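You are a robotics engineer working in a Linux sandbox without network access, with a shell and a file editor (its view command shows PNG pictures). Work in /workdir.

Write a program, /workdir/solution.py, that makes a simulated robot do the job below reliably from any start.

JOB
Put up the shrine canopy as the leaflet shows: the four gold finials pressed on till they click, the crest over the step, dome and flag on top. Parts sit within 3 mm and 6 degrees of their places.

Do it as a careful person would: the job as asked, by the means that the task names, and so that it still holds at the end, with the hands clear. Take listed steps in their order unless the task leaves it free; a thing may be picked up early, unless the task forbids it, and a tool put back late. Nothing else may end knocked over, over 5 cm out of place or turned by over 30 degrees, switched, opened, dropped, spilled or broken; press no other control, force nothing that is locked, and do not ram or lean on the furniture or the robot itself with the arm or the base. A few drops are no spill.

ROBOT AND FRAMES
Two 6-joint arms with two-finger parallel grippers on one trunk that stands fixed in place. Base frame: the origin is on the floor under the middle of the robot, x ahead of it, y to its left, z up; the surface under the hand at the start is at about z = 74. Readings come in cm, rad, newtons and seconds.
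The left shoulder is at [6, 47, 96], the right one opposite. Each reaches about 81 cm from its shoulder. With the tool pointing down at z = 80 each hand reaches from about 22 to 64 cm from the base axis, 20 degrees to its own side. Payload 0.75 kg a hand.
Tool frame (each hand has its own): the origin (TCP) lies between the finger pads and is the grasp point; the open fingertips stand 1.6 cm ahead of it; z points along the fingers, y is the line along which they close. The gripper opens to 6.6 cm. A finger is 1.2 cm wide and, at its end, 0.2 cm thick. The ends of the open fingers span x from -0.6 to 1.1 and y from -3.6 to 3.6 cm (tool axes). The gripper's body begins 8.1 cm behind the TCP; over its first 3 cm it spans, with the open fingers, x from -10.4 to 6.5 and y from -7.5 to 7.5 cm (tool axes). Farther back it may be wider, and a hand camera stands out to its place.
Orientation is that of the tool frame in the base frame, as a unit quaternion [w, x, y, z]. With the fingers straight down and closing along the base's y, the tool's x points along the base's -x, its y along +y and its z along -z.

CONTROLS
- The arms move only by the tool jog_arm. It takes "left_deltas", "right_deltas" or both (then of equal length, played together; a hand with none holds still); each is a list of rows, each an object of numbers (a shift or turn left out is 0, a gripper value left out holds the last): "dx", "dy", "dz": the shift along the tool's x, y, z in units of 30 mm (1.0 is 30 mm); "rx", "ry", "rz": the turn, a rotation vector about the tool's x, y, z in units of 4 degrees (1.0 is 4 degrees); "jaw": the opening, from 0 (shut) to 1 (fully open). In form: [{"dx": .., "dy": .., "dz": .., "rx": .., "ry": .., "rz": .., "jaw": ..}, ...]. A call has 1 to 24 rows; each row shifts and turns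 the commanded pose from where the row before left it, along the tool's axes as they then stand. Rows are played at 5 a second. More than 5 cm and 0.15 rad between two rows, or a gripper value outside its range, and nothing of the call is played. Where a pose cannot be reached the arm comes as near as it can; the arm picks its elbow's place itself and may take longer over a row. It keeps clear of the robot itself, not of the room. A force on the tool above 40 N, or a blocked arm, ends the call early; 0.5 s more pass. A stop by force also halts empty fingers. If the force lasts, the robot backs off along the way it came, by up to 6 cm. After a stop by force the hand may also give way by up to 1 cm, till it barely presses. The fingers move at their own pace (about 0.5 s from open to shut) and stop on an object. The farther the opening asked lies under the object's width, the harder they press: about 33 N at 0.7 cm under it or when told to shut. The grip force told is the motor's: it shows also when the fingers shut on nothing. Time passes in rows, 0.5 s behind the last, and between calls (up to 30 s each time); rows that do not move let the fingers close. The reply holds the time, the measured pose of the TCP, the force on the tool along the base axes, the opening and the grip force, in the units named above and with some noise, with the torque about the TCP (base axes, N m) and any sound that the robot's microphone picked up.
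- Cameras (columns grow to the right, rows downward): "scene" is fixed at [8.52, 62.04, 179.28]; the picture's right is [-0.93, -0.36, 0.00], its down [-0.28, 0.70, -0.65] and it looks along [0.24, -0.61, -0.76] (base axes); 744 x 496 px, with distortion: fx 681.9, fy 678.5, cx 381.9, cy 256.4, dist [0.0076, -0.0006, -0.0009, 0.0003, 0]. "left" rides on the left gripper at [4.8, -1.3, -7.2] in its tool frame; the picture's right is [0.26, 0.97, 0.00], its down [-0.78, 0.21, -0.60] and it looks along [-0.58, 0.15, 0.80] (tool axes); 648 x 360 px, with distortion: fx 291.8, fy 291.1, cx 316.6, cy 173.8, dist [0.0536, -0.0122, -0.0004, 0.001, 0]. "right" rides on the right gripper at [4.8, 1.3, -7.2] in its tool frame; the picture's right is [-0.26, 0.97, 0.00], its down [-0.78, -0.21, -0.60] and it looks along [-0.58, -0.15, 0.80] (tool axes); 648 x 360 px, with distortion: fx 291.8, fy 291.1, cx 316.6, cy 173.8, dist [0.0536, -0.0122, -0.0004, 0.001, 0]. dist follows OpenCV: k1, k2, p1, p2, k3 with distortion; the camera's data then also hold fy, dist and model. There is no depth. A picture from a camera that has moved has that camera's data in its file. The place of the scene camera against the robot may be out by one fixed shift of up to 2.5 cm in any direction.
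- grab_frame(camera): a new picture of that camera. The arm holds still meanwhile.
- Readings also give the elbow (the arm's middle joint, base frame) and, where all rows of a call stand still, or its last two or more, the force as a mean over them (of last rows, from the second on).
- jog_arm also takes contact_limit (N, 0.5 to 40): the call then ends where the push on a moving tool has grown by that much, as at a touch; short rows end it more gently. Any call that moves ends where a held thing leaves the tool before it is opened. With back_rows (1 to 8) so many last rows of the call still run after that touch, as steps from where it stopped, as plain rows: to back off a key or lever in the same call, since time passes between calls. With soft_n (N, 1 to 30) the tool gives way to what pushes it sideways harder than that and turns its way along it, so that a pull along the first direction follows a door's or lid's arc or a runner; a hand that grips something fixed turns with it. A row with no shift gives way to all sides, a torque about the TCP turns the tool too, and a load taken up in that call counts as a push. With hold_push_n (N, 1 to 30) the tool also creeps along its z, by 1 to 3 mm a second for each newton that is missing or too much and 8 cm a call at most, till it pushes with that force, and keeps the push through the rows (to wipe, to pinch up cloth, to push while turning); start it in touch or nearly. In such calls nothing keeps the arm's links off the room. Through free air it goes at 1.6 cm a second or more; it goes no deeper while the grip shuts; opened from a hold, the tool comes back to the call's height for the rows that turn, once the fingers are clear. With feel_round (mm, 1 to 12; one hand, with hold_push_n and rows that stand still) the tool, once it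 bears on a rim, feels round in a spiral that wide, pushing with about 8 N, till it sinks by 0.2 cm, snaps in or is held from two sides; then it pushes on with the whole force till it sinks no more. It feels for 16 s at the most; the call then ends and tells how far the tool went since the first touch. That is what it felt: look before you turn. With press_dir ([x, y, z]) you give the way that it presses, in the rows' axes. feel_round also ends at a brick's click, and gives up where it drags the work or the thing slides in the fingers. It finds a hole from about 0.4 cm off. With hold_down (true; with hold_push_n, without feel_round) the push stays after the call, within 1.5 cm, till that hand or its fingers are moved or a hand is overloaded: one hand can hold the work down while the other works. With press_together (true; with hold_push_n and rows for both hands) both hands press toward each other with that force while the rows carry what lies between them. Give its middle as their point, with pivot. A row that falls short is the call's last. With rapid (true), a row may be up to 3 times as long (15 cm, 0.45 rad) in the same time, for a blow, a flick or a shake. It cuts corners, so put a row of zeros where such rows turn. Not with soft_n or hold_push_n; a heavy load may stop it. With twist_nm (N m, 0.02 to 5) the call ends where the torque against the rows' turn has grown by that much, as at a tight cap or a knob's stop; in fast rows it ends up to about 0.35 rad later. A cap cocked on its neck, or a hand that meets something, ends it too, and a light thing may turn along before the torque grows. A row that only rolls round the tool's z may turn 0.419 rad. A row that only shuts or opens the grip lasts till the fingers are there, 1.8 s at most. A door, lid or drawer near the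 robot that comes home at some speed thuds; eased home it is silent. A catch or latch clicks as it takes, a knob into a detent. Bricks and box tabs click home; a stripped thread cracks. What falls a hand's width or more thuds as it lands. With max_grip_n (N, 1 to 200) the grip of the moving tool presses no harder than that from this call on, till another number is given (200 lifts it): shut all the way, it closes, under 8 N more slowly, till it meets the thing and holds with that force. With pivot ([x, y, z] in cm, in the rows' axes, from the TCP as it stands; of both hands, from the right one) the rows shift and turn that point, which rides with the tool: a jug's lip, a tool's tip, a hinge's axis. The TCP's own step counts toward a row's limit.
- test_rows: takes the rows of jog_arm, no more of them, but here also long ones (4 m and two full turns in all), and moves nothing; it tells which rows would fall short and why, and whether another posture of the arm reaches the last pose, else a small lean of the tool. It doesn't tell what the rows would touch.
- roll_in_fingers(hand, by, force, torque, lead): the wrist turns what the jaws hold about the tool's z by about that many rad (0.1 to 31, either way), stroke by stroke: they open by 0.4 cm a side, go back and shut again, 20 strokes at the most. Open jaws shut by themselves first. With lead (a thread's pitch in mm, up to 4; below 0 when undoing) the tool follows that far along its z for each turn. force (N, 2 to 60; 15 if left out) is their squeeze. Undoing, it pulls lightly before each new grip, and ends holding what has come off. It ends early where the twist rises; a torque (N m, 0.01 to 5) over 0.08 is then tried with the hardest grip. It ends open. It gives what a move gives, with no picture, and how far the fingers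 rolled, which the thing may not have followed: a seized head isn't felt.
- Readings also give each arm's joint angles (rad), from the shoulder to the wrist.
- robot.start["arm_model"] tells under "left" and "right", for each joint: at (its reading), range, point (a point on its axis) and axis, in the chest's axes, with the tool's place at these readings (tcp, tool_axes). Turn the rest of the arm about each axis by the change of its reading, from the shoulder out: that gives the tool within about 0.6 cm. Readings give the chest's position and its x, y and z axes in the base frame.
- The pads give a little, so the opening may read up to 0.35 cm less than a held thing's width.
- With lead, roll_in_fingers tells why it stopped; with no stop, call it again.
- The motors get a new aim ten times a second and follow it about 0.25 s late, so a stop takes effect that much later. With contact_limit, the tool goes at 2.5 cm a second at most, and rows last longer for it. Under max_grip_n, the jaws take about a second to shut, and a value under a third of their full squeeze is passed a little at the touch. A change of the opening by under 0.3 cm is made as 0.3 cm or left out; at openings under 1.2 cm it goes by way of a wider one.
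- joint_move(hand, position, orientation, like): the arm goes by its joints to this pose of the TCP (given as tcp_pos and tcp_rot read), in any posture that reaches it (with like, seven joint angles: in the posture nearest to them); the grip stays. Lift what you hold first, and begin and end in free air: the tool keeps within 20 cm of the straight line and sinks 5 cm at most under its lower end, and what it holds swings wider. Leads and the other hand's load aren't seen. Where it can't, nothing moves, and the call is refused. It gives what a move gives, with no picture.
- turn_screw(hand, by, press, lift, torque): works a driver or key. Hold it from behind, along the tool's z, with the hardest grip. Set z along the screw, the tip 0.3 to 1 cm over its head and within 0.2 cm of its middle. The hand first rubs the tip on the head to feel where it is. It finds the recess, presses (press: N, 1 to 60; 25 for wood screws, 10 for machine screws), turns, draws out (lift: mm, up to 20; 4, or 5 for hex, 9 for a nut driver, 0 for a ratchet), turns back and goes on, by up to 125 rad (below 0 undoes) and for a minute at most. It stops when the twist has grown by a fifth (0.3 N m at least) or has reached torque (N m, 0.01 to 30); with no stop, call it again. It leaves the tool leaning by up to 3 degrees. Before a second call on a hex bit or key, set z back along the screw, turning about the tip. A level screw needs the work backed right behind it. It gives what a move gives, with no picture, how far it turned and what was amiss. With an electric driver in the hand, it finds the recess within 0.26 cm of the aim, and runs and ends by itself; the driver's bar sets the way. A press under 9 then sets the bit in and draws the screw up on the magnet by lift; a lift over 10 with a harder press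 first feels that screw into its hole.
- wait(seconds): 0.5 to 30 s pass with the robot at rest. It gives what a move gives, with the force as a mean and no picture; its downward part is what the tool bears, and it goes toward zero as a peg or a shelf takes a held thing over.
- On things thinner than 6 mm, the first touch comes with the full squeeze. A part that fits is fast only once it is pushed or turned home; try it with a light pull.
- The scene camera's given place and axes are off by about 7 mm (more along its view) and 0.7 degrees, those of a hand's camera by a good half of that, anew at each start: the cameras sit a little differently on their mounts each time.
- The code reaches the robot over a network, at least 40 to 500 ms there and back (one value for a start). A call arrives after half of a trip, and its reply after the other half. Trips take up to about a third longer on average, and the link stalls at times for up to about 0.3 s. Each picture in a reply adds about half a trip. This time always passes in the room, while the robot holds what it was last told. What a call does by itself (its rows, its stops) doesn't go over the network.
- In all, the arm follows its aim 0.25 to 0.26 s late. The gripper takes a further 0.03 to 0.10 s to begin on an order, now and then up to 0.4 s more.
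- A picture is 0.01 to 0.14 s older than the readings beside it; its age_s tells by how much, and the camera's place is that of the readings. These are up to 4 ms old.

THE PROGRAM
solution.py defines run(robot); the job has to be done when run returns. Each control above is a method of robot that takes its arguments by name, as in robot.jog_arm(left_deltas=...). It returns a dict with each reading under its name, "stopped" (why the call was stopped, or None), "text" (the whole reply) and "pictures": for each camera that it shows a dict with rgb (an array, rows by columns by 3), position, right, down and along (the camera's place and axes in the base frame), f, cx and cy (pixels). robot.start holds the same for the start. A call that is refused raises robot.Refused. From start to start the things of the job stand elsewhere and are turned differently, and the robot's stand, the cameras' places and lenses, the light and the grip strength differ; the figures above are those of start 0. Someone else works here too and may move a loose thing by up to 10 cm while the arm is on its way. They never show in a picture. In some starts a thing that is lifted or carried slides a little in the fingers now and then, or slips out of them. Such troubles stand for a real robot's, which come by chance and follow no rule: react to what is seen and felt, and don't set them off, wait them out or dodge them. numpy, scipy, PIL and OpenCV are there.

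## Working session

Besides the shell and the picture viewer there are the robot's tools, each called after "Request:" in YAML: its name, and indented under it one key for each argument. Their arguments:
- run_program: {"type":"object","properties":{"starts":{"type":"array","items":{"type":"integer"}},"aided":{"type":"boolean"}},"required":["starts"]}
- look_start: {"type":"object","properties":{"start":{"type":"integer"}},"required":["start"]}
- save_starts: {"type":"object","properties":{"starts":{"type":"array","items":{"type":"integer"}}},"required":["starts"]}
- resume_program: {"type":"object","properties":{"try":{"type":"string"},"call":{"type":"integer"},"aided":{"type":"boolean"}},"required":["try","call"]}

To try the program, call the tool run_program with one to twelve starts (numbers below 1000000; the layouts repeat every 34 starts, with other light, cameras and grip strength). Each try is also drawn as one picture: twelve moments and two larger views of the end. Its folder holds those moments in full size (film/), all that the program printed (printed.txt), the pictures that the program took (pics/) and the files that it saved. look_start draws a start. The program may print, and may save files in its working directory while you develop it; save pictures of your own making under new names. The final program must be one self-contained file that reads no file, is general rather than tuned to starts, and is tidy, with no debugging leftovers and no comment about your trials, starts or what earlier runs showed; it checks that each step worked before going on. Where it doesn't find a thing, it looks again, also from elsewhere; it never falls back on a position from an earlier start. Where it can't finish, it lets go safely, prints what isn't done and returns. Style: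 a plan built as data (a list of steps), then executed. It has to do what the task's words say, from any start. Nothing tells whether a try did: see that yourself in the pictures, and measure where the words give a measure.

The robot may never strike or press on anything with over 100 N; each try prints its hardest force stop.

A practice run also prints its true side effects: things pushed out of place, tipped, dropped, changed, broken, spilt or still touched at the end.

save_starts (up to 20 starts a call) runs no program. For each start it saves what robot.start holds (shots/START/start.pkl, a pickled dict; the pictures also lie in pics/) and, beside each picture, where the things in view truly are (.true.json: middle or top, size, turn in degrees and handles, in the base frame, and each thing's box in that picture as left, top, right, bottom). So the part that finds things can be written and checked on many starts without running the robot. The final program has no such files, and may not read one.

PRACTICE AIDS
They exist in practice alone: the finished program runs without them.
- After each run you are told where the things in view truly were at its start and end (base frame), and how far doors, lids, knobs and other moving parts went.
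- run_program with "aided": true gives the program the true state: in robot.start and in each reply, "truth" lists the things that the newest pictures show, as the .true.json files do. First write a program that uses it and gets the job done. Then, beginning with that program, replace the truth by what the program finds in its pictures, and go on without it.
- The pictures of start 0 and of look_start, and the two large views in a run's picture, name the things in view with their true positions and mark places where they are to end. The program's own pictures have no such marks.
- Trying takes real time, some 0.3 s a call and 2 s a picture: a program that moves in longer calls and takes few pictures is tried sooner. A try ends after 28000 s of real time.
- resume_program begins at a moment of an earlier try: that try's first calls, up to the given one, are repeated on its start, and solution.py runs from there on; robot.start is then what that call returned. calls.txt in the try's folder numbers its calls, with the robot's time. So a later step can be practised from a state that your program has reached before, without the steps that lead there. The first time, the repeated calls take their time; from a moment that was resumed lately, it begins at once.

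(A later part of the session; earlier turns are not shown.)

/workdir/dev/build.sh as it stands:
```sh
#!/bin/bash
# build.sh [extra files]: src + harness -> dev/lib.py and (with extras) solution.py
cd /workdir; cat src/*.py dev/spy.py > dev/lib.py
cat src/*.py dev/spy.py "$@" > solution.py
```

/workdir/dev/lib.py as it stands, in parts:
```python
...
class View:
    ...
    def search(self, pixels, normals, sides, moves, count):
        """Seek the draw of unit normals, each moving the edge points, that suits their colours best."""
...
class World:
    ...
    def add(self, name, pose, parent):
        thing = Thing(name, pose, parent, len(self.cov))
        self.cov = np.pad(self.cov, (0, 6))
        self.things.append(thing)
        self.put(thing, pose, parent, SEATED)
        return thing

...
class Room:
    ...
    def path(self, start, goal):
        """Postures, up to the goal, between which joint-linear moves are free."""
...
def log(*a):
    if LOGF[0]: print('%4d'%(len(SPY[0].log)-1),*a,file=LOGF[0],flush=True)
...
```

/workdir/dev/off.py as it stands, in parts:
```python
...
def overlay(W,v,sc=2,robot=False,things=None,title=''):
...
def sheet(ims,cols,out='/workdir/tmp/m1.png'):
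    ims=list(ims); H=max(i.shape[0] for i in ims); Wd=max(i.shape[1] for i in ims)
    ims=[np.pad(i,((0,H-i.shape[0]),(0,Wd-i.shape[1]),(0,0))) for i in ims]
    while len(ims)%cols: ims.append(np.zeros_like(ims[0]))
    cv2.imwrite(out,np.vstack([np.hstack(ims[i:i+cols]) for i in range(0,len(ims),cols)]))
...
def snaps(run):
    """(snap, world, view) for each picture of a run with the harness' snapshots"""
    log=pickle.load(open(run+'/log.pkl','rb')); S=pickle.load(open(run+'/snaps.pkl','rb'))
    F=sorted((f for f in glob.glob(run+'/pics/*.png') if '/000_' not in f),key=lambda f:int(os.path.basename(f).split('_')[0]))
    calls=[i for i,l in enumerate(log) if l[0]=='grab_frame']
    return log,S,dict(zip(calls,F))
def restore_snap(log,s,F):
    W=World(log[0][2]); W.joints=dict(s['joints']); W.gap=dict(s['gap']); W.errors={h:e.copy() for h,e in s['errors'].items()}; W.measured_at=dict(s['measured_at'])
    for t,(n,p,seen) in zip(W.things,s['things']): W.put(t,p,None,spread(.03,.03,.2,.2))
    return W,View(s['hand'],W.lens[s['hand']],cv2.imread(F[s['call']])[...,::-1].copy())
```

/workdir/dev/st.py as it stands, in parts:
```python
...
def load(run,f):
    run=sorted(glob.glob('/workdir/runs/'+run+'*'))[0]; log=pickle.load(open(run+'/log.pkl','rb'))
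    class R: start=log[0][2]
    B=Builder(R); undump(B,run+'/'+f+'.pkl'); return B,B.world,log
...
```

```bash
cd /workdir && cat dev/off.py | head -60; cat src/30_vision.py | sed -n '130,250p'
```

```text
"""offline helpers (not part of the solution)"""
import sys,pickle,glob,os,time; sys.path.insert(0,'/workdir/dev')
from lib import *
np.set_printoptions(precision=2,suppress=True,linewidth=200)
def add_truth(W,truth,sig=1.):
    t={}
    for x in truth: t.setdefault(x['name'],x)
    P=lambda x,dy,z:shift(x['centre'][0],x['centre'][1],z)@turn(2,x['yaw']*DEG)@shift(0,dy,0)
    s=spread(.3*sig,.03,.1,1.*sig); put=lambda n,p,s=s:W.put(W.named(n),p,None,s)
    put('plinth',P(t['canopy plinth'],.9,74)); put('parts tray',P(t['back screen'],-11,74)); put('roof tray',P(t['canopy roof'],-5,74))
    d=t.get('dome')
    if d and d['tilt']<5: put('dome',P(d,0,d['foot_top_z'][0]+1.2))
    d=t.get('saffron flag')
    if d and d['tilt']>80: put('flag',P(d,0,d['centre'][2]+.08)@turn(0,d['tilt']*DEG)@shift(-1.35,0,-2.05),spread(.4,.1,5,5))
def pics(run):
    log=pickle.load(open(run+'/log.pkl','rb')); F=sorted((f for f in glob.glob(run+'/pics/*.png') if '/000_' not in f),key=lambda f:int(os.path.basename(f).split('_')[0])); last=log[0][2]; i=0
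    for n,k,rep,*c in log:
        if 'left_tcp_pos' in rep: last=rep
        if n=='grab_frame': yield os.path.basename(F[i])[:-4],k['camera'],last,rep['pictures'][k['camera']]; i+=1
def view_of(W,h,rep,pic):
    W.read(rep); W.joints[h]=W.refine(h,W.joints[h],camera_pose(pic)@inv(W.lens[h].mount))
    return View(h,W.lens[h],pic['rgb'])
def overlay(W,v,sc=2,robot=False,things=None,title=''):
    things=W.things if things is None else things
    placed=W.in_camera(v.hand,things); im=cv2.resize(np.clip(v.image,0,255).astype(np.uint8)[...,::-1],None,fx=sc,fy=sc,interpolation=cv2.INTER_CUBIC)
    px=lambda p:tuple(np.round(((p+.5)*sc-.5)*16).astype(int))
    if things:
        e=visible_edges(v.lens,placed,len(things))
        if len(e.owners):
            poses=np.array([p for _,p in placed]); rot=poses[e.owners,:3,:3]
            P=np.einsum('nij,nj->ni',rot,e.points)+poses[e.owners,:3,3]; n=edge_normals(v.lens,P,np.einsum('nij,nj->ni',rot,e.tangents)); u=v.lens.project(P)
            o=v.find_edges(u,n,e.sides,np.full(len(u),2.5))
            for a,b in zip(u,o): cv2.circle(im,px(a),int(8*sc),(255,0,255) if not np.isfinite(b) else (255,255,0) if abs(b)<.6 else (255,0,0),-1,cv2.LINE_AA,4)
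    if robot:
        for s,p in placed[len(things):]:
            for q in s.pieces:
                P=apply(p,np.vstack([q.lower,q.upper])); k=len(q.lower)
                for i,j in [(i,(i+1)%k) for i in range(k)]+[(k+i,k+(i+1)%k) for i in range(k)]+[(i,k+i) for i in range(k)]:
                    L=P[i]+np.linspace(0,1,12)[:,None]*(P[j]-P[i]); L=L[L[:,2]>.8]
                    if len(L)>1: cv2.polylines(im,[((v.lens.project(L)+.5)*sc).astype(np.int32)],False,(0,255,0),1)
    im=im[::-1,::-1].copy(); cv2.putText(im,title,(5,18),0,.6,(255,0,255),2); return im
def sheet(ims,cols,out='/workdir/tmp/m1.png'):
    ims=list(ims); H=max(i.shape[0] for i in ims); Wd=max(i.shape[1] for i in ims)
    ims=[np.pad(i,((0,H-i.shape[0]),(0,Wd-i.shape[1]),(0,0))) for i in ims]
    while len(ims)%cols: ims.append(np.zeros_like(ims[0]))
    cv2.imwrite(out,np.vstack([np.hstack(ims[i:i+cols]) for i in range(0,len(ims),cols)]))
def cal18(W):
    W.errors['left'][0]=np.radians([-.2,.5,-.5,-.4,2.2,-2.9]); W.errors['right'][0]=np.radians([.4,.6,-1.1,-1.3,1.5,2.2])
    W.errors['left'][1]=np.r_[-.36,.3,.45,np.radians([-.28,-.05,.17])]; W.errors['right'][1]=np.r_[-.02,-.2,-.44,np.radians([-.22,-.31,-.12])]
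    for k in(0,18): W.cov[k:k+12,k:k+12]*=.05
def errs(W): return ' | '.join('%s %s %s'%(np.degrees(e[0]).round(1),e[1,:3].round(2),np.degrees(e[1,3:]).round(1)) for e in W.errors.values())
def snaps(run):
    """(snap, world, view) for each picture of a run with the harness' snapshots"""
    log=pickle.load(open(run+'/log.pkl','rb')); S=pickle.load(open(run+'/snaps.pkl','rb'))
    F=sorted((f for f in glob.glob(run+'/pics/*.png') if '/000_' not in f),key=lambda f:int(os.path.basename(f).split('_')[0]))
    calls=[i for i,l in enumerate(log) if l[0]=='grab_frame']
    return log,S,dict(zip(calls,F))
def restore_snap(log,s,F):
    W=World(log[0][2]); W.joints=dict(s['joints']); W.gap=dict(s['gap']); W.errors={h:e.copy() for h,e in s['errors'].items()}; W.measured_at=dict(s['measured_at'])
    for t,(n,p,seen) in zip(W.things,s['things']): W.put(t,p,None,spread(.03,.03,.2,.2))
            fit *= np.maximum(COLOUR_TABLE[np.where(colour == ROBOT, ANY, colour), here],
                              0.35 * COLOUR_TABLE[GLARE, here] * (colour != DARK))
            fit *= 1 - np.isin(colour, (RED, YELLOW, SHINY, GREEN, BLUE)) * 0.8 * COLOUR_TABLE[colour, there]
            fit *= 1 - np.isin(colour, (ANY, WHITE)) * COLOUR_TABLE[ROBOT, here]
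        nearness = np.exp(-0.5 * (offsets / reach[:, None]) ** 2) * (np.abs(offsets) <= reach[:, None])
        best, rows = (contrast * fit * nearness).argmax(1), np.arange(len(pixels))
        window = profile[rows[:, None], best[:, None] + np.arange(9)]
        step = window[:, -1] - window[:, 0]
        share = ((window - window[:, :1]) * step[:, None]).sum(2) / ((step * step).sum(1, keepdims=True) + 1e-6)
        fine = 1.75 - 0.5 * share[:, 1:-1].sum(1)
        good = (contrast[rows, best] > 10) & (fit[rows, best] > 0.15) & (np.abs(fine) < 1.0)
        return np.where(good, offsets[best] + fine, np.nan)


class Scene:
    """Placed shapes, pooled for ray casts from the origin or, as hulls, for distance tests."""

    def __init__(self, placed, hulls=False):
        planes, balls = [], []
        for shape, pose in placed:
            own = shape.hulls if hulls else shape.planes
            normals = own[..., :3] @ pose[:3, :3].T
            planes.append(np.dstack([normals, own[..., 3] + normals @ pose[:3, 3]]))
            balls.append(np.c_[apply(pose, shape.balls[:, :3]), shape.balls[:, 3]])
        self.planes, self.balls = np.vstack(planes).astype(np.float32), np.vstack(balls).astype(np.float32)
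        self.colours = np.concatenate([shape.colours for shape, _ in placed])
        self.solid = np.concatenate([shape.solid for shape, _ in placed])
        self.owners = np.concatenate([np.full(len(shape.colours), k) for k, (shape, _) in enumerate(placed)])

    def cast(self, rays):
        """For each ray: its multiple at the first hit, the colour there and whose it is."""
        rays = rays.astype(np.float32)
        gap = (self.balls[:, :3] ** 2).sum(1) - self.balls[:, 3] ** 2
        ray, piece = np.nonzero(unit(rays) @ self.balls[:, :3].T >= np.where(gap > 0, np.sqrt(np.abs(gap)), -1e3))
        planes = self.planes[piece]
        slope = np.einsum("pfk,pk->pf", planes[..., :3], rays[ray]) + 1e-12
        cross = planes[..., 3] / slope
        enter, leave = np.where(slope < 0, cross, -np.inf).max(1), np.where(slope > 0, cross, np.inf).min(1)
        hits = np.nonzero((enter < leave) & (enter > 0))[0]
        hits = hits[np.argsort(-enter[hits])]
        depth, colour, owner = np.full(len(rays), np.inf), np.zeros(len(rays), int), np.full(len(rays), -1)
        depth[ray[hits]], colour[ray[hits]] = enter[hits], self.colours[piece[hits]]
        owner[ray[hits]] = self.owners[piece[hits]]
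        return depth, colour, owner

    def room(self, balls, limit=3.0):
        """Least distance from each set of balls (..., n, 4) to the shapes, up to a limit."""
        flat = balls.reshape(-1, 4).astype(np.float32)
        out = np.full(len(flat), limit, np.float32)
        low, high = flat[:, :3].min(0), flat[:, :3].max(0)
        apart = norm(self.balls[:, :3] - np.clip(self.balls[:, :3], low, high), axis=1)
        for owner in np.unique(self.owners[self.solid & (apart < self.balls[:, 3] + flat[:, 3].max() + limit)]):
            mine = np.nonzero(self.solid & (self.owners == owner))[0]
            middle = self.balls[mine, :3].mean(0)
            extent = (norm(self.balls[mine, :3] - middle, axis=1) + self.balls[mine, 3]).max()
            near = np.nonzero(norm(flat[:, :3] - middle, axis=1) < extent + flat[:, 3] + limit)[0]
            some = flat[near]
            for k in mine:
                close = np.nonzero(((some[:, :3] - self.balls[k, :3]) ** 2).sum(1)
                                   < (some[:, 3] + self.balls[k, 3] + limit) ** 2)[0]
                beyond = self.planes[k, :, :3] @ some[close, :3].T - self.planes[k, :, 3:]
                out[near[close]] = np.minimum(out[near[close]], beyond.max(0, initial=-np.inf) - some[close, 3])
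        return out.reshape(balls.shape[:-1]).min(-1)


@dataclass
class Edges:
    """Edge points that a picture should show, in the frames of their things."""
    owners: np.ndarray
    points: np.ndarray
    tangents: np.ndarray
    sides: np.ndarray

    def drawn(self, lens, placed):
        """Their pixels, their normals there, and how a twist of its thing moves each."""
        poses = np.array([pose for _, pose in placed])[self.owners]
        rot = poses[:, :3, :3]
        points = np.einsum("nij,nj->ni", rot, self.points) + poses[:, :3, 3]
        normals = edge_normals(lens, points, np.einsum("nij,nj->ni", rot, self.tangents))
        pixels = lens.project(points)
        slope = np.stack([lens.project(points + 0.01 * rot[:, :, k]) - pixels for k in range(3)], 2) / 0.01
        return pixels, normals, np.dstack([slope, np.cross(self.points[:, None], slope)])


def edge_normals(lens, points, tangents):
    along = unit(lens.project(points + 0.01 * tangents) - lens.project(points))
    return along[:, ::-1] * (1, -1)


def visible_edges(lens, placed, tracked):
    """Edges of the first `tracked` shapes, which are placed in the camera's frame."""
    found = []
    for k, (shape, pose) in enumerate(placed[:tracked]):
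        planes = shape.planes.reshape(-1, 4)
        front = (planes[:, :3] @ inv(pose)[:3, 3] > planes[:, 3])[shape.faces]
        keep = np.where(shape.smooth, front[:, 0] != front[:, 1], front.any(1))
        points, tangents = shape.points[keep], shape.tangents[keep]
        found.append(np.c_[np.full(len(points), k), points, tangents, apply(pose, points), tangents @ pose[:3, :3].T])
    found = np.vstack(found)
    found = found[(found[:, 9] > 2) & lens.inside(lens.project(found[:, 7:10]))]
    scene = Scene(placed)
    found = found[(1 - scene.cast(found[:, 7:10])[0]) * found[:, 9] < 0.06]
    cells = (lens.project(found[:, 7:10]) // 3).astype(int) @ (1, 1000)
    found = found[np.unique(cells, return_index=True)[1]]
    normals = edge_normals(lens, found[:, 7:10], found[:, 10:13]) / lens.focal
    rays = (found[:, 7:10] / found[:, 9:10])[:, None] + np.c_[normals, np.zeros(len(found))][:, None] * np.array(
        [-2.4, -0.6, 0.6, 2.4])[:, None]
    depth, colour, owner = (a.reshape(-1, 4) for a in scene.cast(rays.reshape(-1, 3)))
    own = owner == found[:, :1]
    keep = ((colour[:, ::2] == colour[:, 1::2]) & (own[:, ::2] == own[:, 1::2])).all(1)
    keep &= (colour[:, 1] != colour[:, 2]) & (own & (colour != ANY)).any(1)
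    keep &= ~(~own & (depth < found[:, 9:10] - 1.0)).any(1)
    return Edges(found[keep, 0].astype(int), found[keep, 1:4], found[keep, 4:7], colour[keep, 1:3])
```

```bash
cd /workdir && python3 - <<'E'
import pickle,numpy as np
np.set_printoptions(precision=2,suppress=True,linewidth=220)
for run in ('040_start120','039_start120'):
    L=pickle.load(open(f'runs/{run}/log.pkl','rb')); S=pickle.load(open(f'runs/{run}/snaps.pkl','rb'))
    T={}
    for n,a,r in L[:70]:
        for t in r.get('truth') or []:
            if any(k in t['name'] for k in('plinth','screen','roof','dome')): T.setdefault(t['name'],set()).add((tuple(t['centre']),t['yaw']))
    print(T)
    for s in S[:17]:
        P={n:np.r_[p[:2,3],np.degrees(np.arctan2(p[1,0],p[0,0]))] for n,p,m in s['things']}
        print(s['call'],s['hand'],np.degrees(s['errors'][s['hand']][0]).round(1),s['errors'][s['hand']][1][:3].round(1),'screen',P['screen'],'roof',P['roof'],'plinth',P['plinth'],'%d/%d'%tuple(np.sum([m for n,p,m in s['things']],0)))
E
cat > tmp/q6.py <<'E'
import sys; sys.path.insert(0,'/workdir/dev')
from off import *
run='/workdir/runs/'+sys.argv[1]; log,S,F=snaps(run); ims=[]
for k in map(int,sys.argv[2:]):
    s=min(S,key=lambda s:abs(s['call']-k)); W,v=restore_snap(log,s,F)
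    ims.append(overlay(W,v,1.2,things=[t for t in W.things if not t.lost],title=str(s['call'])+' '+v.hand))
sheet(ims,2)
E
bash dev/build.sh >/dev/null; python3 tmp/q6.py 040_start120 8 11 16 19 44 85
```

```text
{'canopy plinth': {((43.3, 2.9, 75.4), -87.0)}, 'back screen': {((53.4, 32.9, 80.7), -87.0)}, 'canopy roof': {((50.1, -27.0, 77.7), -87.0)}, 'dome': {((33.7, -11.9, 77.1), -87.0)}}
8 left [0. 0. 0. 0. 0. 0.] [0. 0. 0.] screen [ 0. 11.  0.] roof [0. 5. 0.] plinth [0. 0. 0.] 0/0
11 left [ 0.3 -0.1  0.5 -0.4  1.9 -2.1] [-0.3 -0.2  0.2] screen [ 52.44  32.82 -87.36] roof [0. 5. 0.] plinth [ 43.11   2.84 -87.37] 607/734
16 right [-0.7 -1.3 -1.7  0.2  2.6  0.5] [-0.2  0.1 -0.4] screen [ 52.84  34.09 -85.99] roof [0. 5. 0.] plinth [ 44.2    3.87 -85.98] 46/109
19 right [ 1.4 -0.3 -1.1 -0.8  2.   3.2] [-0.  -0.3 -0.9] screen [ 52.3   31.76 -88.91] roof [ 49.36 -25.85 -86.72] plinth [ 42.15   2.02 -88.86] 185/220
22 right [ 1.9  0.2 -1.2 -1.1  1.7  3.6] [ 0.   0.2 -1. ] screen [ 52.29  31.69 -88.82] roof [ 49.58 -25.92 -86.64] plinth [ 42.2    1.93 -88.74] 264/283
25 right [ 1.8  0.5 -1.4 -1.3  1.7  3.2] [-0.   0.2 -1.1] screen [ 51.79  34.1  -85.9 ] roof [ 49.64 -26.03 -86.44] plinth [ 43.17   3.91 -86.06] 420/465
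29 right [ 1.8  0.7 -1.3 -1.5  1.6  3.2] [-0.   0.2 -1.3] screen [ 51.72  34.   -85.79] roof [ 49.68 -26.1  -86.36] plinth [ 43.16   3.8  -85.95] 268/310
32 right [ 1.8  0.6 -1.3 -1.4  1.7  3.2] [ 0.1  0.2 -1.3] screen [ 51.72  33.96 -85.87] roof [ 49.59 -26.12 -86.36] plinth [ 43.12   3.76 -86.  ] 361/477
35 right [ 1.7  0.6 -1.3 -1.4  1.6  3.1] [ 0.1  0.3 -1.3] screen [ 51.75  33.95 -85.84] roof [ 49.64 -26.13 -86.29] plinth [ 43.16   3.75 -85.98] 264/368
38 right [ 1.7  0.6 -1.3 -1.4  1.6  3.1] [ 0.1  0.3 -1.3] screen [ 51.69  33.96 -85.78] roof [ 49.64 -26.14 -86.27] plinth [ 43.14   3.74 -85.92] 348/416
44 left [ 0.3  2.3 -0.2 -0.2  0.1 -2.6] [-0.9 -0.1 -1.2] screen [ 52.62  33.38 -86.49] roof [ 49.88 -26.56 -86.81] plinth [ 43.71   3.38 -86.56] 485/591
48 left [-0.   2.3 -1.3  0.1  1.  -2.7] [-0.7 -0.2 -0.9] screen [ 52.74  33.5  -86.53] roof [ 49.89 -26.46 -86.91] plinth [ 43.78   3.5  -86.69] 327/413
51 left [ 0.   2.3 -1.3  0.   0.9 -2.6] [-0.6 -0.2 -0.8] screen [ 53.11  32.01 -88.03] roof [ 49.89 -26.49 -86.92] plinth [ 43.78   3.47 -86.7 ] 496/573
54 left [ 0.2  2.2 -1.4 -0.1  1.3 -2.5] [-0.5 -0.1 -0.7] screen [ 53.24  32.02 -87.77] roof [ 49.34 -27.83 -87.99] plinth [ 43.75   2.27 -87.67] 385/408
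58 left [ 0.2  2.2 -1.4 -0.1  1.4 -2.4] [-0.5 -0.2 -0.7] screen [ 53.83  33.4  -87.03] roof [ 49.35 -27.79 -87.89] plinth [ 43.72   2.29 -87.6 ] 421/535
62 left [ 0.2  2.3 -1.7 -0.1  1.6 -2.6] [-0.5 -0.1 -0.6] screen [ 53.19  32.16 -87.65] roof [ 49.3  -27.81 -87.94] plinth [ 43.69   2.26 -87.7 ] 321/370
69 right [ 0.9  0.7 -1.5 -1.3  1.8  3. ] [ 0.1  0.3 -1.2] screen [ 53.09  32.24 -87.45] roof [ 49.96 -26.64 -87.31] plinth [ 44.     3.37 -86.85] 246/279
{'canopy plinth': {((43.3, 2.9, 75.4), -87.0)}, 'back screen': {((53.4, 32.9, 80.7), -87.0)}, 'canopy roof': {((50.1, -27.0, 77.7), -87.0)}, 'dome': {((33.7, -11.9, 77.1), -87.0)}}
8 left [0. 0. 0. 0. 0. 0.] [0. 0. 0.] screen [ 0. 11.  0.] roof [0. 5. 0.] plinth [0. 0. 0.] 0/0
11 left [ 0.2 -0.1  0.4 -0.3  1.9 -2.2] [-0.2 -0.2  0.3] screen [ 52.48  32.87 -87.34] roof [0. 5. 0.] plinth [ 43.17   2.88 -87.26] 600/733
16 right [-0.5 -0.2 -0.3  1.2  1.1  1.9] [-0.1  0.  -0.1] screen [ 52.58  33.28 -86.9 ] roof [0. 5. 0.] plinth [ 43.5    3.22 -86.83] 41/121
19 right [ 2.4 -0.2 -1.2 -0.7  1.9  5.7] [ 0.3 -0.  -0.7] screen [ 52.4   32.26 -87.43] roof [ 49.67 -25.81 -88.15] plinth [ 43.05   2.29 -87.33] 178/198
22 right [ 1.7 -0.  -0.8 -0.7  1.7  4.4] [ 0.1  0.2 -1. ] screen [ 51.91  31.95 -87.28] roof [ 49.54 -26.05 -87.61] plinth [ 42.65   1.96 -87.16] 334/384
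25 right [ 1.8  0.3 -1.5 -1.2  2.1  4.1] [ 0.   0.2 -0.9] screen [ 52.66  28.38 -86.87] roof [ 49.63 -26.23 -87.22] plinth [ 43.19   3.88 -87.03] 390/498
28 right [ 1.7  0.3 -1.4 -1.2  2.   4. ] [ 0.1  0.2 -1. ] screen [ 52.56  28.28 -86.78] roof [ 49.58 -26.22 -87.23] plinth [ 43.14   3.76 -86.94] 250/287
31 right [ 2.   0.2 -0.8 -1.4  1.4  3.5] [ 0.   0.2 -1.3] screen [ 51.88  28.34 -85.89] roof [ 49.5  -26.12 -86.62] plinth [ 42.88   3.75 -86.07] 502/818
34 right [ 1.9  0.3 -0.9 -1.4  1.5  3.4] [ 0.1  0.3 -1.3] screen [ 51.91  28.37 -85.86] roof [ 49.54 -26.1  -86.45] plinth [ 42.94   3.78 -86.  ] 353/432
37 right [ 2.   0.4 -0.9 -1.4  1.5  3.4] [ 0.1  0.3 -1.3] screen [ 51.73  28.44 -85.75] roof [ 49.51 -26.02 -86.33] plinth [ 42.82   3.85 -85.85] 582/956
43 left [ 0.7  0.6  0.3 -0.3  1.5 -1.6] [-1.1 -0.9 -0.7] screen [ 51.41  28.55 -85.51] roof [ 49.41 -25.9  -86.16] plinth [ 42.62   3.94 -85.62] 143/971
47 left [ 0.1  2.2 -2.  -0.   2.2 -1.8] [-1.1 -0.7 -0.6] screen [ 52.58  27.91 -86.37] roof [ 49.76 -26.53 -87.02] plinth [ 43.4    3.4  -86.44] 305/656
50 left [ 0.   2.6 -2.6  0.1  2.4 -2.2] [-1.1 -0.5 -0.4] screen [ 53.04  27.51 -86.69] roof [ 49.92 -26.88 -87.38] plinth [ 43.8    3.   -86.59] 253/495
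53 left [-0.3  2.6 -2.5  0.1  2.1 -2.3] [-1.1 -0.5 -0.5] screen [ 53.14  27.57 -86.81] roof [ 49.92 -26.86 -87.45] plinth [ 43.8    3.12 -86.84] 333/499
56 left [-0.1  2.3 -2.3 -0.1  2.4 -2.1] [-1.  -0.5 -0.3] screen [ 53.1   27.59 -86.78] roof [ 49.9  -26.82 -87.42] plinth [ 44.29   3.31 -86.98] 177/551
59 left [-0.1  2.3 -2.3 -0.1  2.4 -2.1] [-1.  -0.4 -0.3] screen [ 53.03  27.58 -86.73] roof [ 49.89 -26.83 -87.39] plinth [ 44.27   3.29 -86.92] 87/671
62 left [-0.1  2.2 -2.3 -0.1  2.3 -2.1] [-1.  -0.4 -0.3] screen [ 54.15  25.65 -87.08] roof [ 49.89 -26.84 -87.4 ] plinth [ 44.28   3.29 -86.93] 405/635
```

View /workdir/tmp/m1.png

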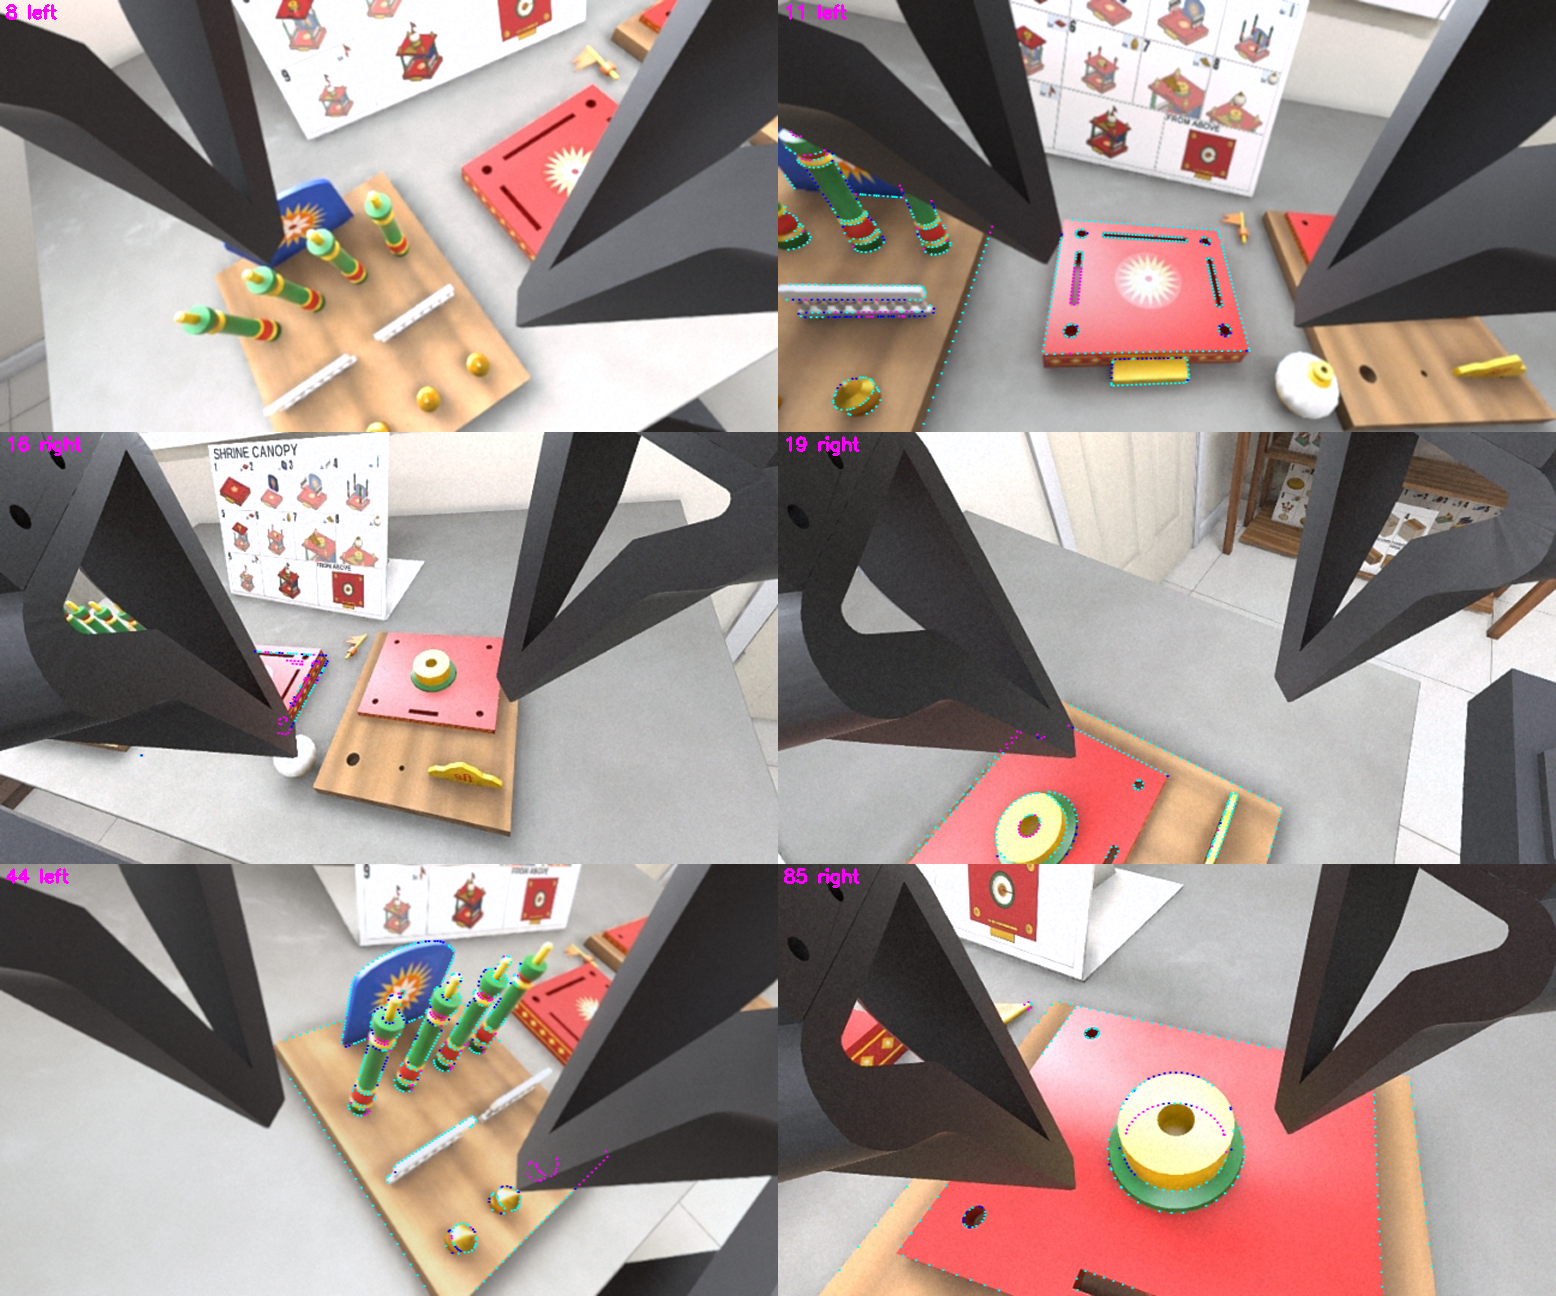

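```bash
cd /workdir && python3 - <<'E'
import re,glob,collections,numpy as np
R=collections.defaultdict(list)
for f in glob.glob('runs/0[34]*/log.txt'):
    for l in open(f):
        m=re.search(r'confirm (.+?) (True|False) (\d+)/(\d+) .*rel (None)?',l)
        if m and m[5] and int(m[4])>0: R[m[1],m[2]].append((round(int(m[3])/int(m[4]),2),int(m[4]),f[5:-8]))
for k,v in sorted(R.items()):
    v.sort(); print(k,len(v),np.percentile([a[0] for a in v],[5,25,50]),v[:7] if k[1]=='True' else v[-4:])
E
sed -n '95,193p' src/20_shapes.py
```

```text
('dome', 'False') 4 [0.006 0.03  0.08 ] [(0.0, 64, '039_start120'), (0.04, 101, '039_start125'), (0.12, 33, '035_start110'), (0.31, 55, '035_start110')]
('dome', 'True') 72 [0.6055 0.85   0.945 ] [(0.52, 60, '040_start120'), (0.56, 81, '036_start116'), (0.59, 128, '038_start86'), (0.6, 121, '037_start119'), (0.61, 64, '037_start118'), (0.63, 106, '037_start117'), (0.72, 112, '038_start117')]
('finial', 'True') 13 [0.878 0.92  0.95 ] [(0.86, 43, '038_start93'), (0.89, 47, '038_start119'), (0.9, 51, '037_start119'), (0.92, 61, '039_start126'), (0.94, 47, '037_start116'), (0.94, 63, '040_start133'), (0.95, 57, '040_start134')]
('flag', 'True') 74 [0.8165 0.87   0.925 ] [(0.67, 89, '036_start112'), (0.79, 95, '035_start105'), (0.8, 92, '040_start133'), (0.81, 95, '036_start115'), (0.82, 84, '040_start142'), (0.82, 89, '036_start112'), (0.83, 93, '036_start116')]
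('parts tray', 'True') 2 [0.483 0.535 0.6  ] [(0.47, 445, '039_start120'), (0.73, 672, '039_start120')]
('plinth', 'False') 2 [0.0145 0.0325 0.055 ] [(0.01, 125, '035_start103'), (0.1, 182, '040_start135')]
('plinth', 'True') 24 [0.7075 0.7775 0.815 ] [(0.69, 191, '038_start117'), (0.7, 248, '037_start116'), (0.75, 583, '039_start129'), (0.76, 139, '037_start117'), (0.76, 604, '036_start116'), (0.77, 161, '035_start103'), (0.78, 141, '040_start120')]
('roof', 'True') 29 [0.83 0.9  0.92] [(0.81, 232, '037_start118'), (0.81, 285, '038_start119'), (0.86, 293, '037_start116'), (0.87, 313, '038_start93'), (0.89, 184, '036_start114'), (0.89, 237, '037_start119'), (0.89, 259, '038_start117')]
('screen', 'False') 1 [0.1 0.1 0.1] [(0.1, 29, '037_start117')]
('screen', 'True') 1 [0.77 0.77 0.77] [(0.77, 31, '037_start117')]
        marks, spacing = [np.zeros((0, 9))], min(0.4, self.radius / 14)
        for k, piece in enumerate(pieces):
            a, b, n = piece.lower, piece.upper, len(piece.lower)
            along_a, along_b = np.roll(a, -1, 0) - a, np.roll(b, -1, 0) - b
            edges = [(b[i], along_b[i], i, n + 1, 0) for i in range(n) if piece.kind != "blank"]
            if piece.kind in ("flat", "round"):
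                edges += [(a[i], along_a[i], i, n, 0) for i in range(n)]
                edges += [(a[i], b[i] - a[i], i, (i - 1) % n, piece.kind == "round") for i in range(n)]
            for start, along, one, two, smooth in edges:
                count = int(np.clip(norm(along) / spacing, 1, 30))
                points = start + np.outer((np.arange(count) + 0.5) / count, along)
                rest = [*unit(along), k * (SIDES + 2) + one, k * (SIDES + 2) + two, smooth]
                marks.append(np.c_[points, np.tile(rest, (count, 1))])
        marks = np.vstack(marks)
        self.points, self.tangents = marks[:, :3], marks[:, 3:6]
        self.faces, self.smooth = marks[:, 6:8].astype(int), marks[:, 8] > 0


# Parts have their origin where they seat, x to the right, y to the back and z up.
CORNERS = [(-7.4, 5.9), (7.4, 5.9), (-7.4, -5.9), (7.4, -5.9)]
TRAY_TOP, PLINTH_TOP, PILLAR_TOP, ROOF_TOP, HUB_TOP, DOME_TOP = 2.0, 2.8, 12.2, 1.0, 3.4, 5.0
DOME_HOLE = (-8, -9.5)
SUN = [Piece(ring(3.9, 0.3), ring(3.9, 0.304), ANY, "blank")] + spot(0, 0, 0.305, 0.48, RED)

SHAPES = {name: Shape(pieces) for name, pieces in {
    "plinth": box(-9.5, 9.5, -8, 8, 0, PLINTH_TOP - 0.01, ANY)
    + box(-9.5, 9.5, -8, 8, PLINTH_TOP - 0.01, PLINTH_TOP, RED)
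    + box(-3.5, 3.5, -9.8, -8, 0, 1.4, YELLOW)
    + [p for x, y in CORNERS for p in spot(x, y, PLINTH_TOP, 0.64)]
    + slot(0, 5.9, PLINTH_TOP, 10.08, 0.68)
    + slot(-7.4, 0, PLINTH_TOP, 0.68, 6.48) + slot(7.4, 0, PLINTH_TOP, 0.68, 6.48)
    + [Piece(ring(3.2, PLINTH_TOP), ring(3.2, PLINTH_TOP + 0.004), ANY, "blank")],
    "roof": box(-9.5, 9.5, -8, 8, 0, ROOF_TOP - 0.01, ANY)
    + box(-9.5, 9.5, -8, 8, ROOF_TOP - 0.01, ROOF_TOP, RED)
    + lathe((3.4, ROOF_TOP), (3.4, 1.13, GREEN), (2.6, 1.52, GREEN), (2.6, HUB_TOP, YELLOW))
    + [p for x, y in CORNERS for p in spot(x, y, ROOF_TOP, 0.44)]
    + slot(0, -6.8, ROOF_TOP, 4.08, 0.68) + spot(0, 0, HUB_TOP, 0.84),
    "screen": plate(mirrored([(6, 0)] + [(6 * np.cos(a), 8.2 + 2.6 * np.sin(a))
                                         for a in np.arange(5) * 18 * DEG] + [(0, 10.8)]), BLUE)
    + plate(mirrored([(5, -1.4), (5, 0)]), BLUE)
    + [p for tilt in (90, -90) for p in moved(SUN, shift(0, 0, 5.4) @ turn(0, tilt * DEG))],
    "railing": plate(mirrored([(4.4, 2.66), (4.4, 3.8)]), WHITE) + plate(mirrored([(4.4, 0), (4.4, 0.74)]), WHITE)
    + plate(mirrored([(3.2, -1.4), (3.2, 0)]), WHITE)
    + plate(mirrored([(4.15, 0.74), (4.15, 2.66)]), ANY, 0.25, "blank"),
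    "crest": plate(mirrored([(4.2, 0), (4.2, 1.0), (3.2, 2.0), (2.2, 2.1)]), YELLOW)
    + plate(mirrored([(2.2, 2.1), (1.3, 3.3), (0, 4.2)]), YELLOW) + plate(mirrored([(2, -1), (2, 0)]), YELLOW),
    "pillar": lathe((0.45, -1.4), (0.6, -1.25, GREEN), (0.6, 0, GREEN), (1.1, 0, GREEN), (1.1, 1.15, GREEN),
                    (0.8, 1.5, YELLOW), (1.04, 1.8, YELLOW), (1.08, 2.25, RED), (0.78, 3.45, RED),
                    (0.97, 3.68, YELLOW), (0.83, 3.98, YELLOW), (0.83, 9.78, GREEN), (0.99, 10.05, YELLOW),
                    (0.76, 10.4, YELLOW), (0.95, 11.0, RED), (1.1, 11.4, GREEN), (1.1, PILLAR_TOP, GREEN),
                    (0.4, PILLAR_TOP, YELLOW), (0.4, 14.0, YELLOW), (0.2, 14.2, YELLOW)),
    "finial": lathe((0.93, 0), (0.93, 0.24, GOLD), (0.78, 0.5, GOLD), (0.98, 0.8, GOLD), (1.04, 1.8, GOLD),
                    (0.48, 2.29, YELLOW), (0.67, 2.59, GOLD), (0.08, 3.42, YELLOW)),
    "dome": lathe((0.65, -1.2), (0.8, -1.05, YELLOW), (0.8, 0, YELLOW), (2.25, 0, YELLOW), (2.25, 0.28, YELLOW),
                  (2.64, 0.9, WHITE), (2.78, 1.7, WHITE), (2.57, 2.6, WHITE), (1.99, 3.4, WHITE), (1.19, 4.0, WHITE),
                  (0.75, 4.4, YELLOW), (0.9, 4.75, YELLOW), (0.8, DOME_TOP, YELLOW)) + spot(0, 0, DOME_TOP, 0.29),
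    "flag": lathe((0.15, -1.4), (0.25, -1.3, YELLOW), (0.25, 0, YELLOW), (0.61, 0, ORANGE), (0.61, 1.3, ORANGE),
                  (0.22, 1.6, ORANGE), (0.22, 5.39, YELLOW))
    + plate([(0.2, 2.58), (3.3, 2.6), (1.75, 3.67), (0.2, 3.75)], ORANGE, 0.04)
    + plate([(0.2, 3.75), (1.75, 3.67), (2.95, 3.97), (0.2, 5.23)], ORANGE, 0.04),
    "parts tray": box(-12, 12, -14, 14, 0, TRAY_TOP, WOOD),
    "roof tray": box(-12, 12, -14, 14, 0, TRAY_TOP, WOOD)
    + spot(*DOME_HOLE, TRAY_TOP, 0.84) + spot(-2, -9.5, TRAY_TOP, 0.29),
}.items()}

TURNED, PLATES = ("pillar", "finial", "dome"), ("screen", "railing", "crest")

# The things that stand loose on the table, and where the other parts come in the two trays.
KIT = {
    "parts tray": [("screen", 0, 11)] + [("railing", x, -3.5) for x in (-6, 6)]
    + [(name, x, y) for name, y in (("pillar", 4), ("finial", -10.5)) for x in (-8.4, -2.8, 2.8, 8.4)],
    "roof tray": [("roof", 0, 5), ("crest", 6.6, -9.5)],
    "plinth": [], "dome": [], "flag": [],
}
BOARDS = ("parts tray", "roof tray", "plinth")
SCREEN_SLOT, ROOF_SPOT = (shift(*KIT[tray][0][1:], TRAY_TOP) for tray in BOARDS[:2])

# Room to keep clear of: the leaning leaflet, the finished shrine, and the table before it is known.
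BACKDROP = Shape(moved(box(0, 10, -90, 90, 0, 34, ANY, "blank"), turn(1, 28 * DEG)))
SHRINE = Shape(box(-9.5, 9.5, -9.8, 8, 0, 20, ANY, "blank"))
UNKNOWN = Shape(box(20, 80, -80, 60, TABLE, TABLE + 17, ANY, "blank"))

# The gripper in the tool frame; the finger is the one at +y, with the jaws shut.
FINGER = ([Piece(square(-0.6, 0.65, 0, 0.25, 1.6), square(-3.1, 2.3, 0.1, 2.65, -4.5), ROBOT, "blank")]
          + box(-3.1, 2.5, 0.1, 2.65, -7.5, -4.5, ROBOT, "blank"))
FINGERS = [Shape(FINGER), Shape(moved(FINGER, np.diag([1.0, -1.0, 1.0, 1.0])))]
PALM = Shape([p for sides in ((-3.3, 1.8, -7.5, 7.5, -10, -7.5), (-10.4, -3.3, -2.3, 2.3, -14, -9.3),
                              (-3.8, 3.4, -3.2, 3.2, -23, -10), (1.8, 6.5, -2.6, 2.6, -9.3, -6.8))
              for p in box(*sides, ROBOT, "blank")])
ARM = Shape(box(-2.6, 2.6, -2.6, 2.6, -FOREARM, 0, ROBOT, "blank"))


def arm_shapes(frames, gap):
    """Fingers, palm and forearm, placed by the frames of an arm's joints and tool."""
    tool = frames[-1]
    return [(FINGERS[0], tool @ shift(0, gap / 2, 0)), (FINGERS[1], tool @ shift(0, -gap / 2, 0)), (PALM, tool),
            (ARM, frames[3])]
```

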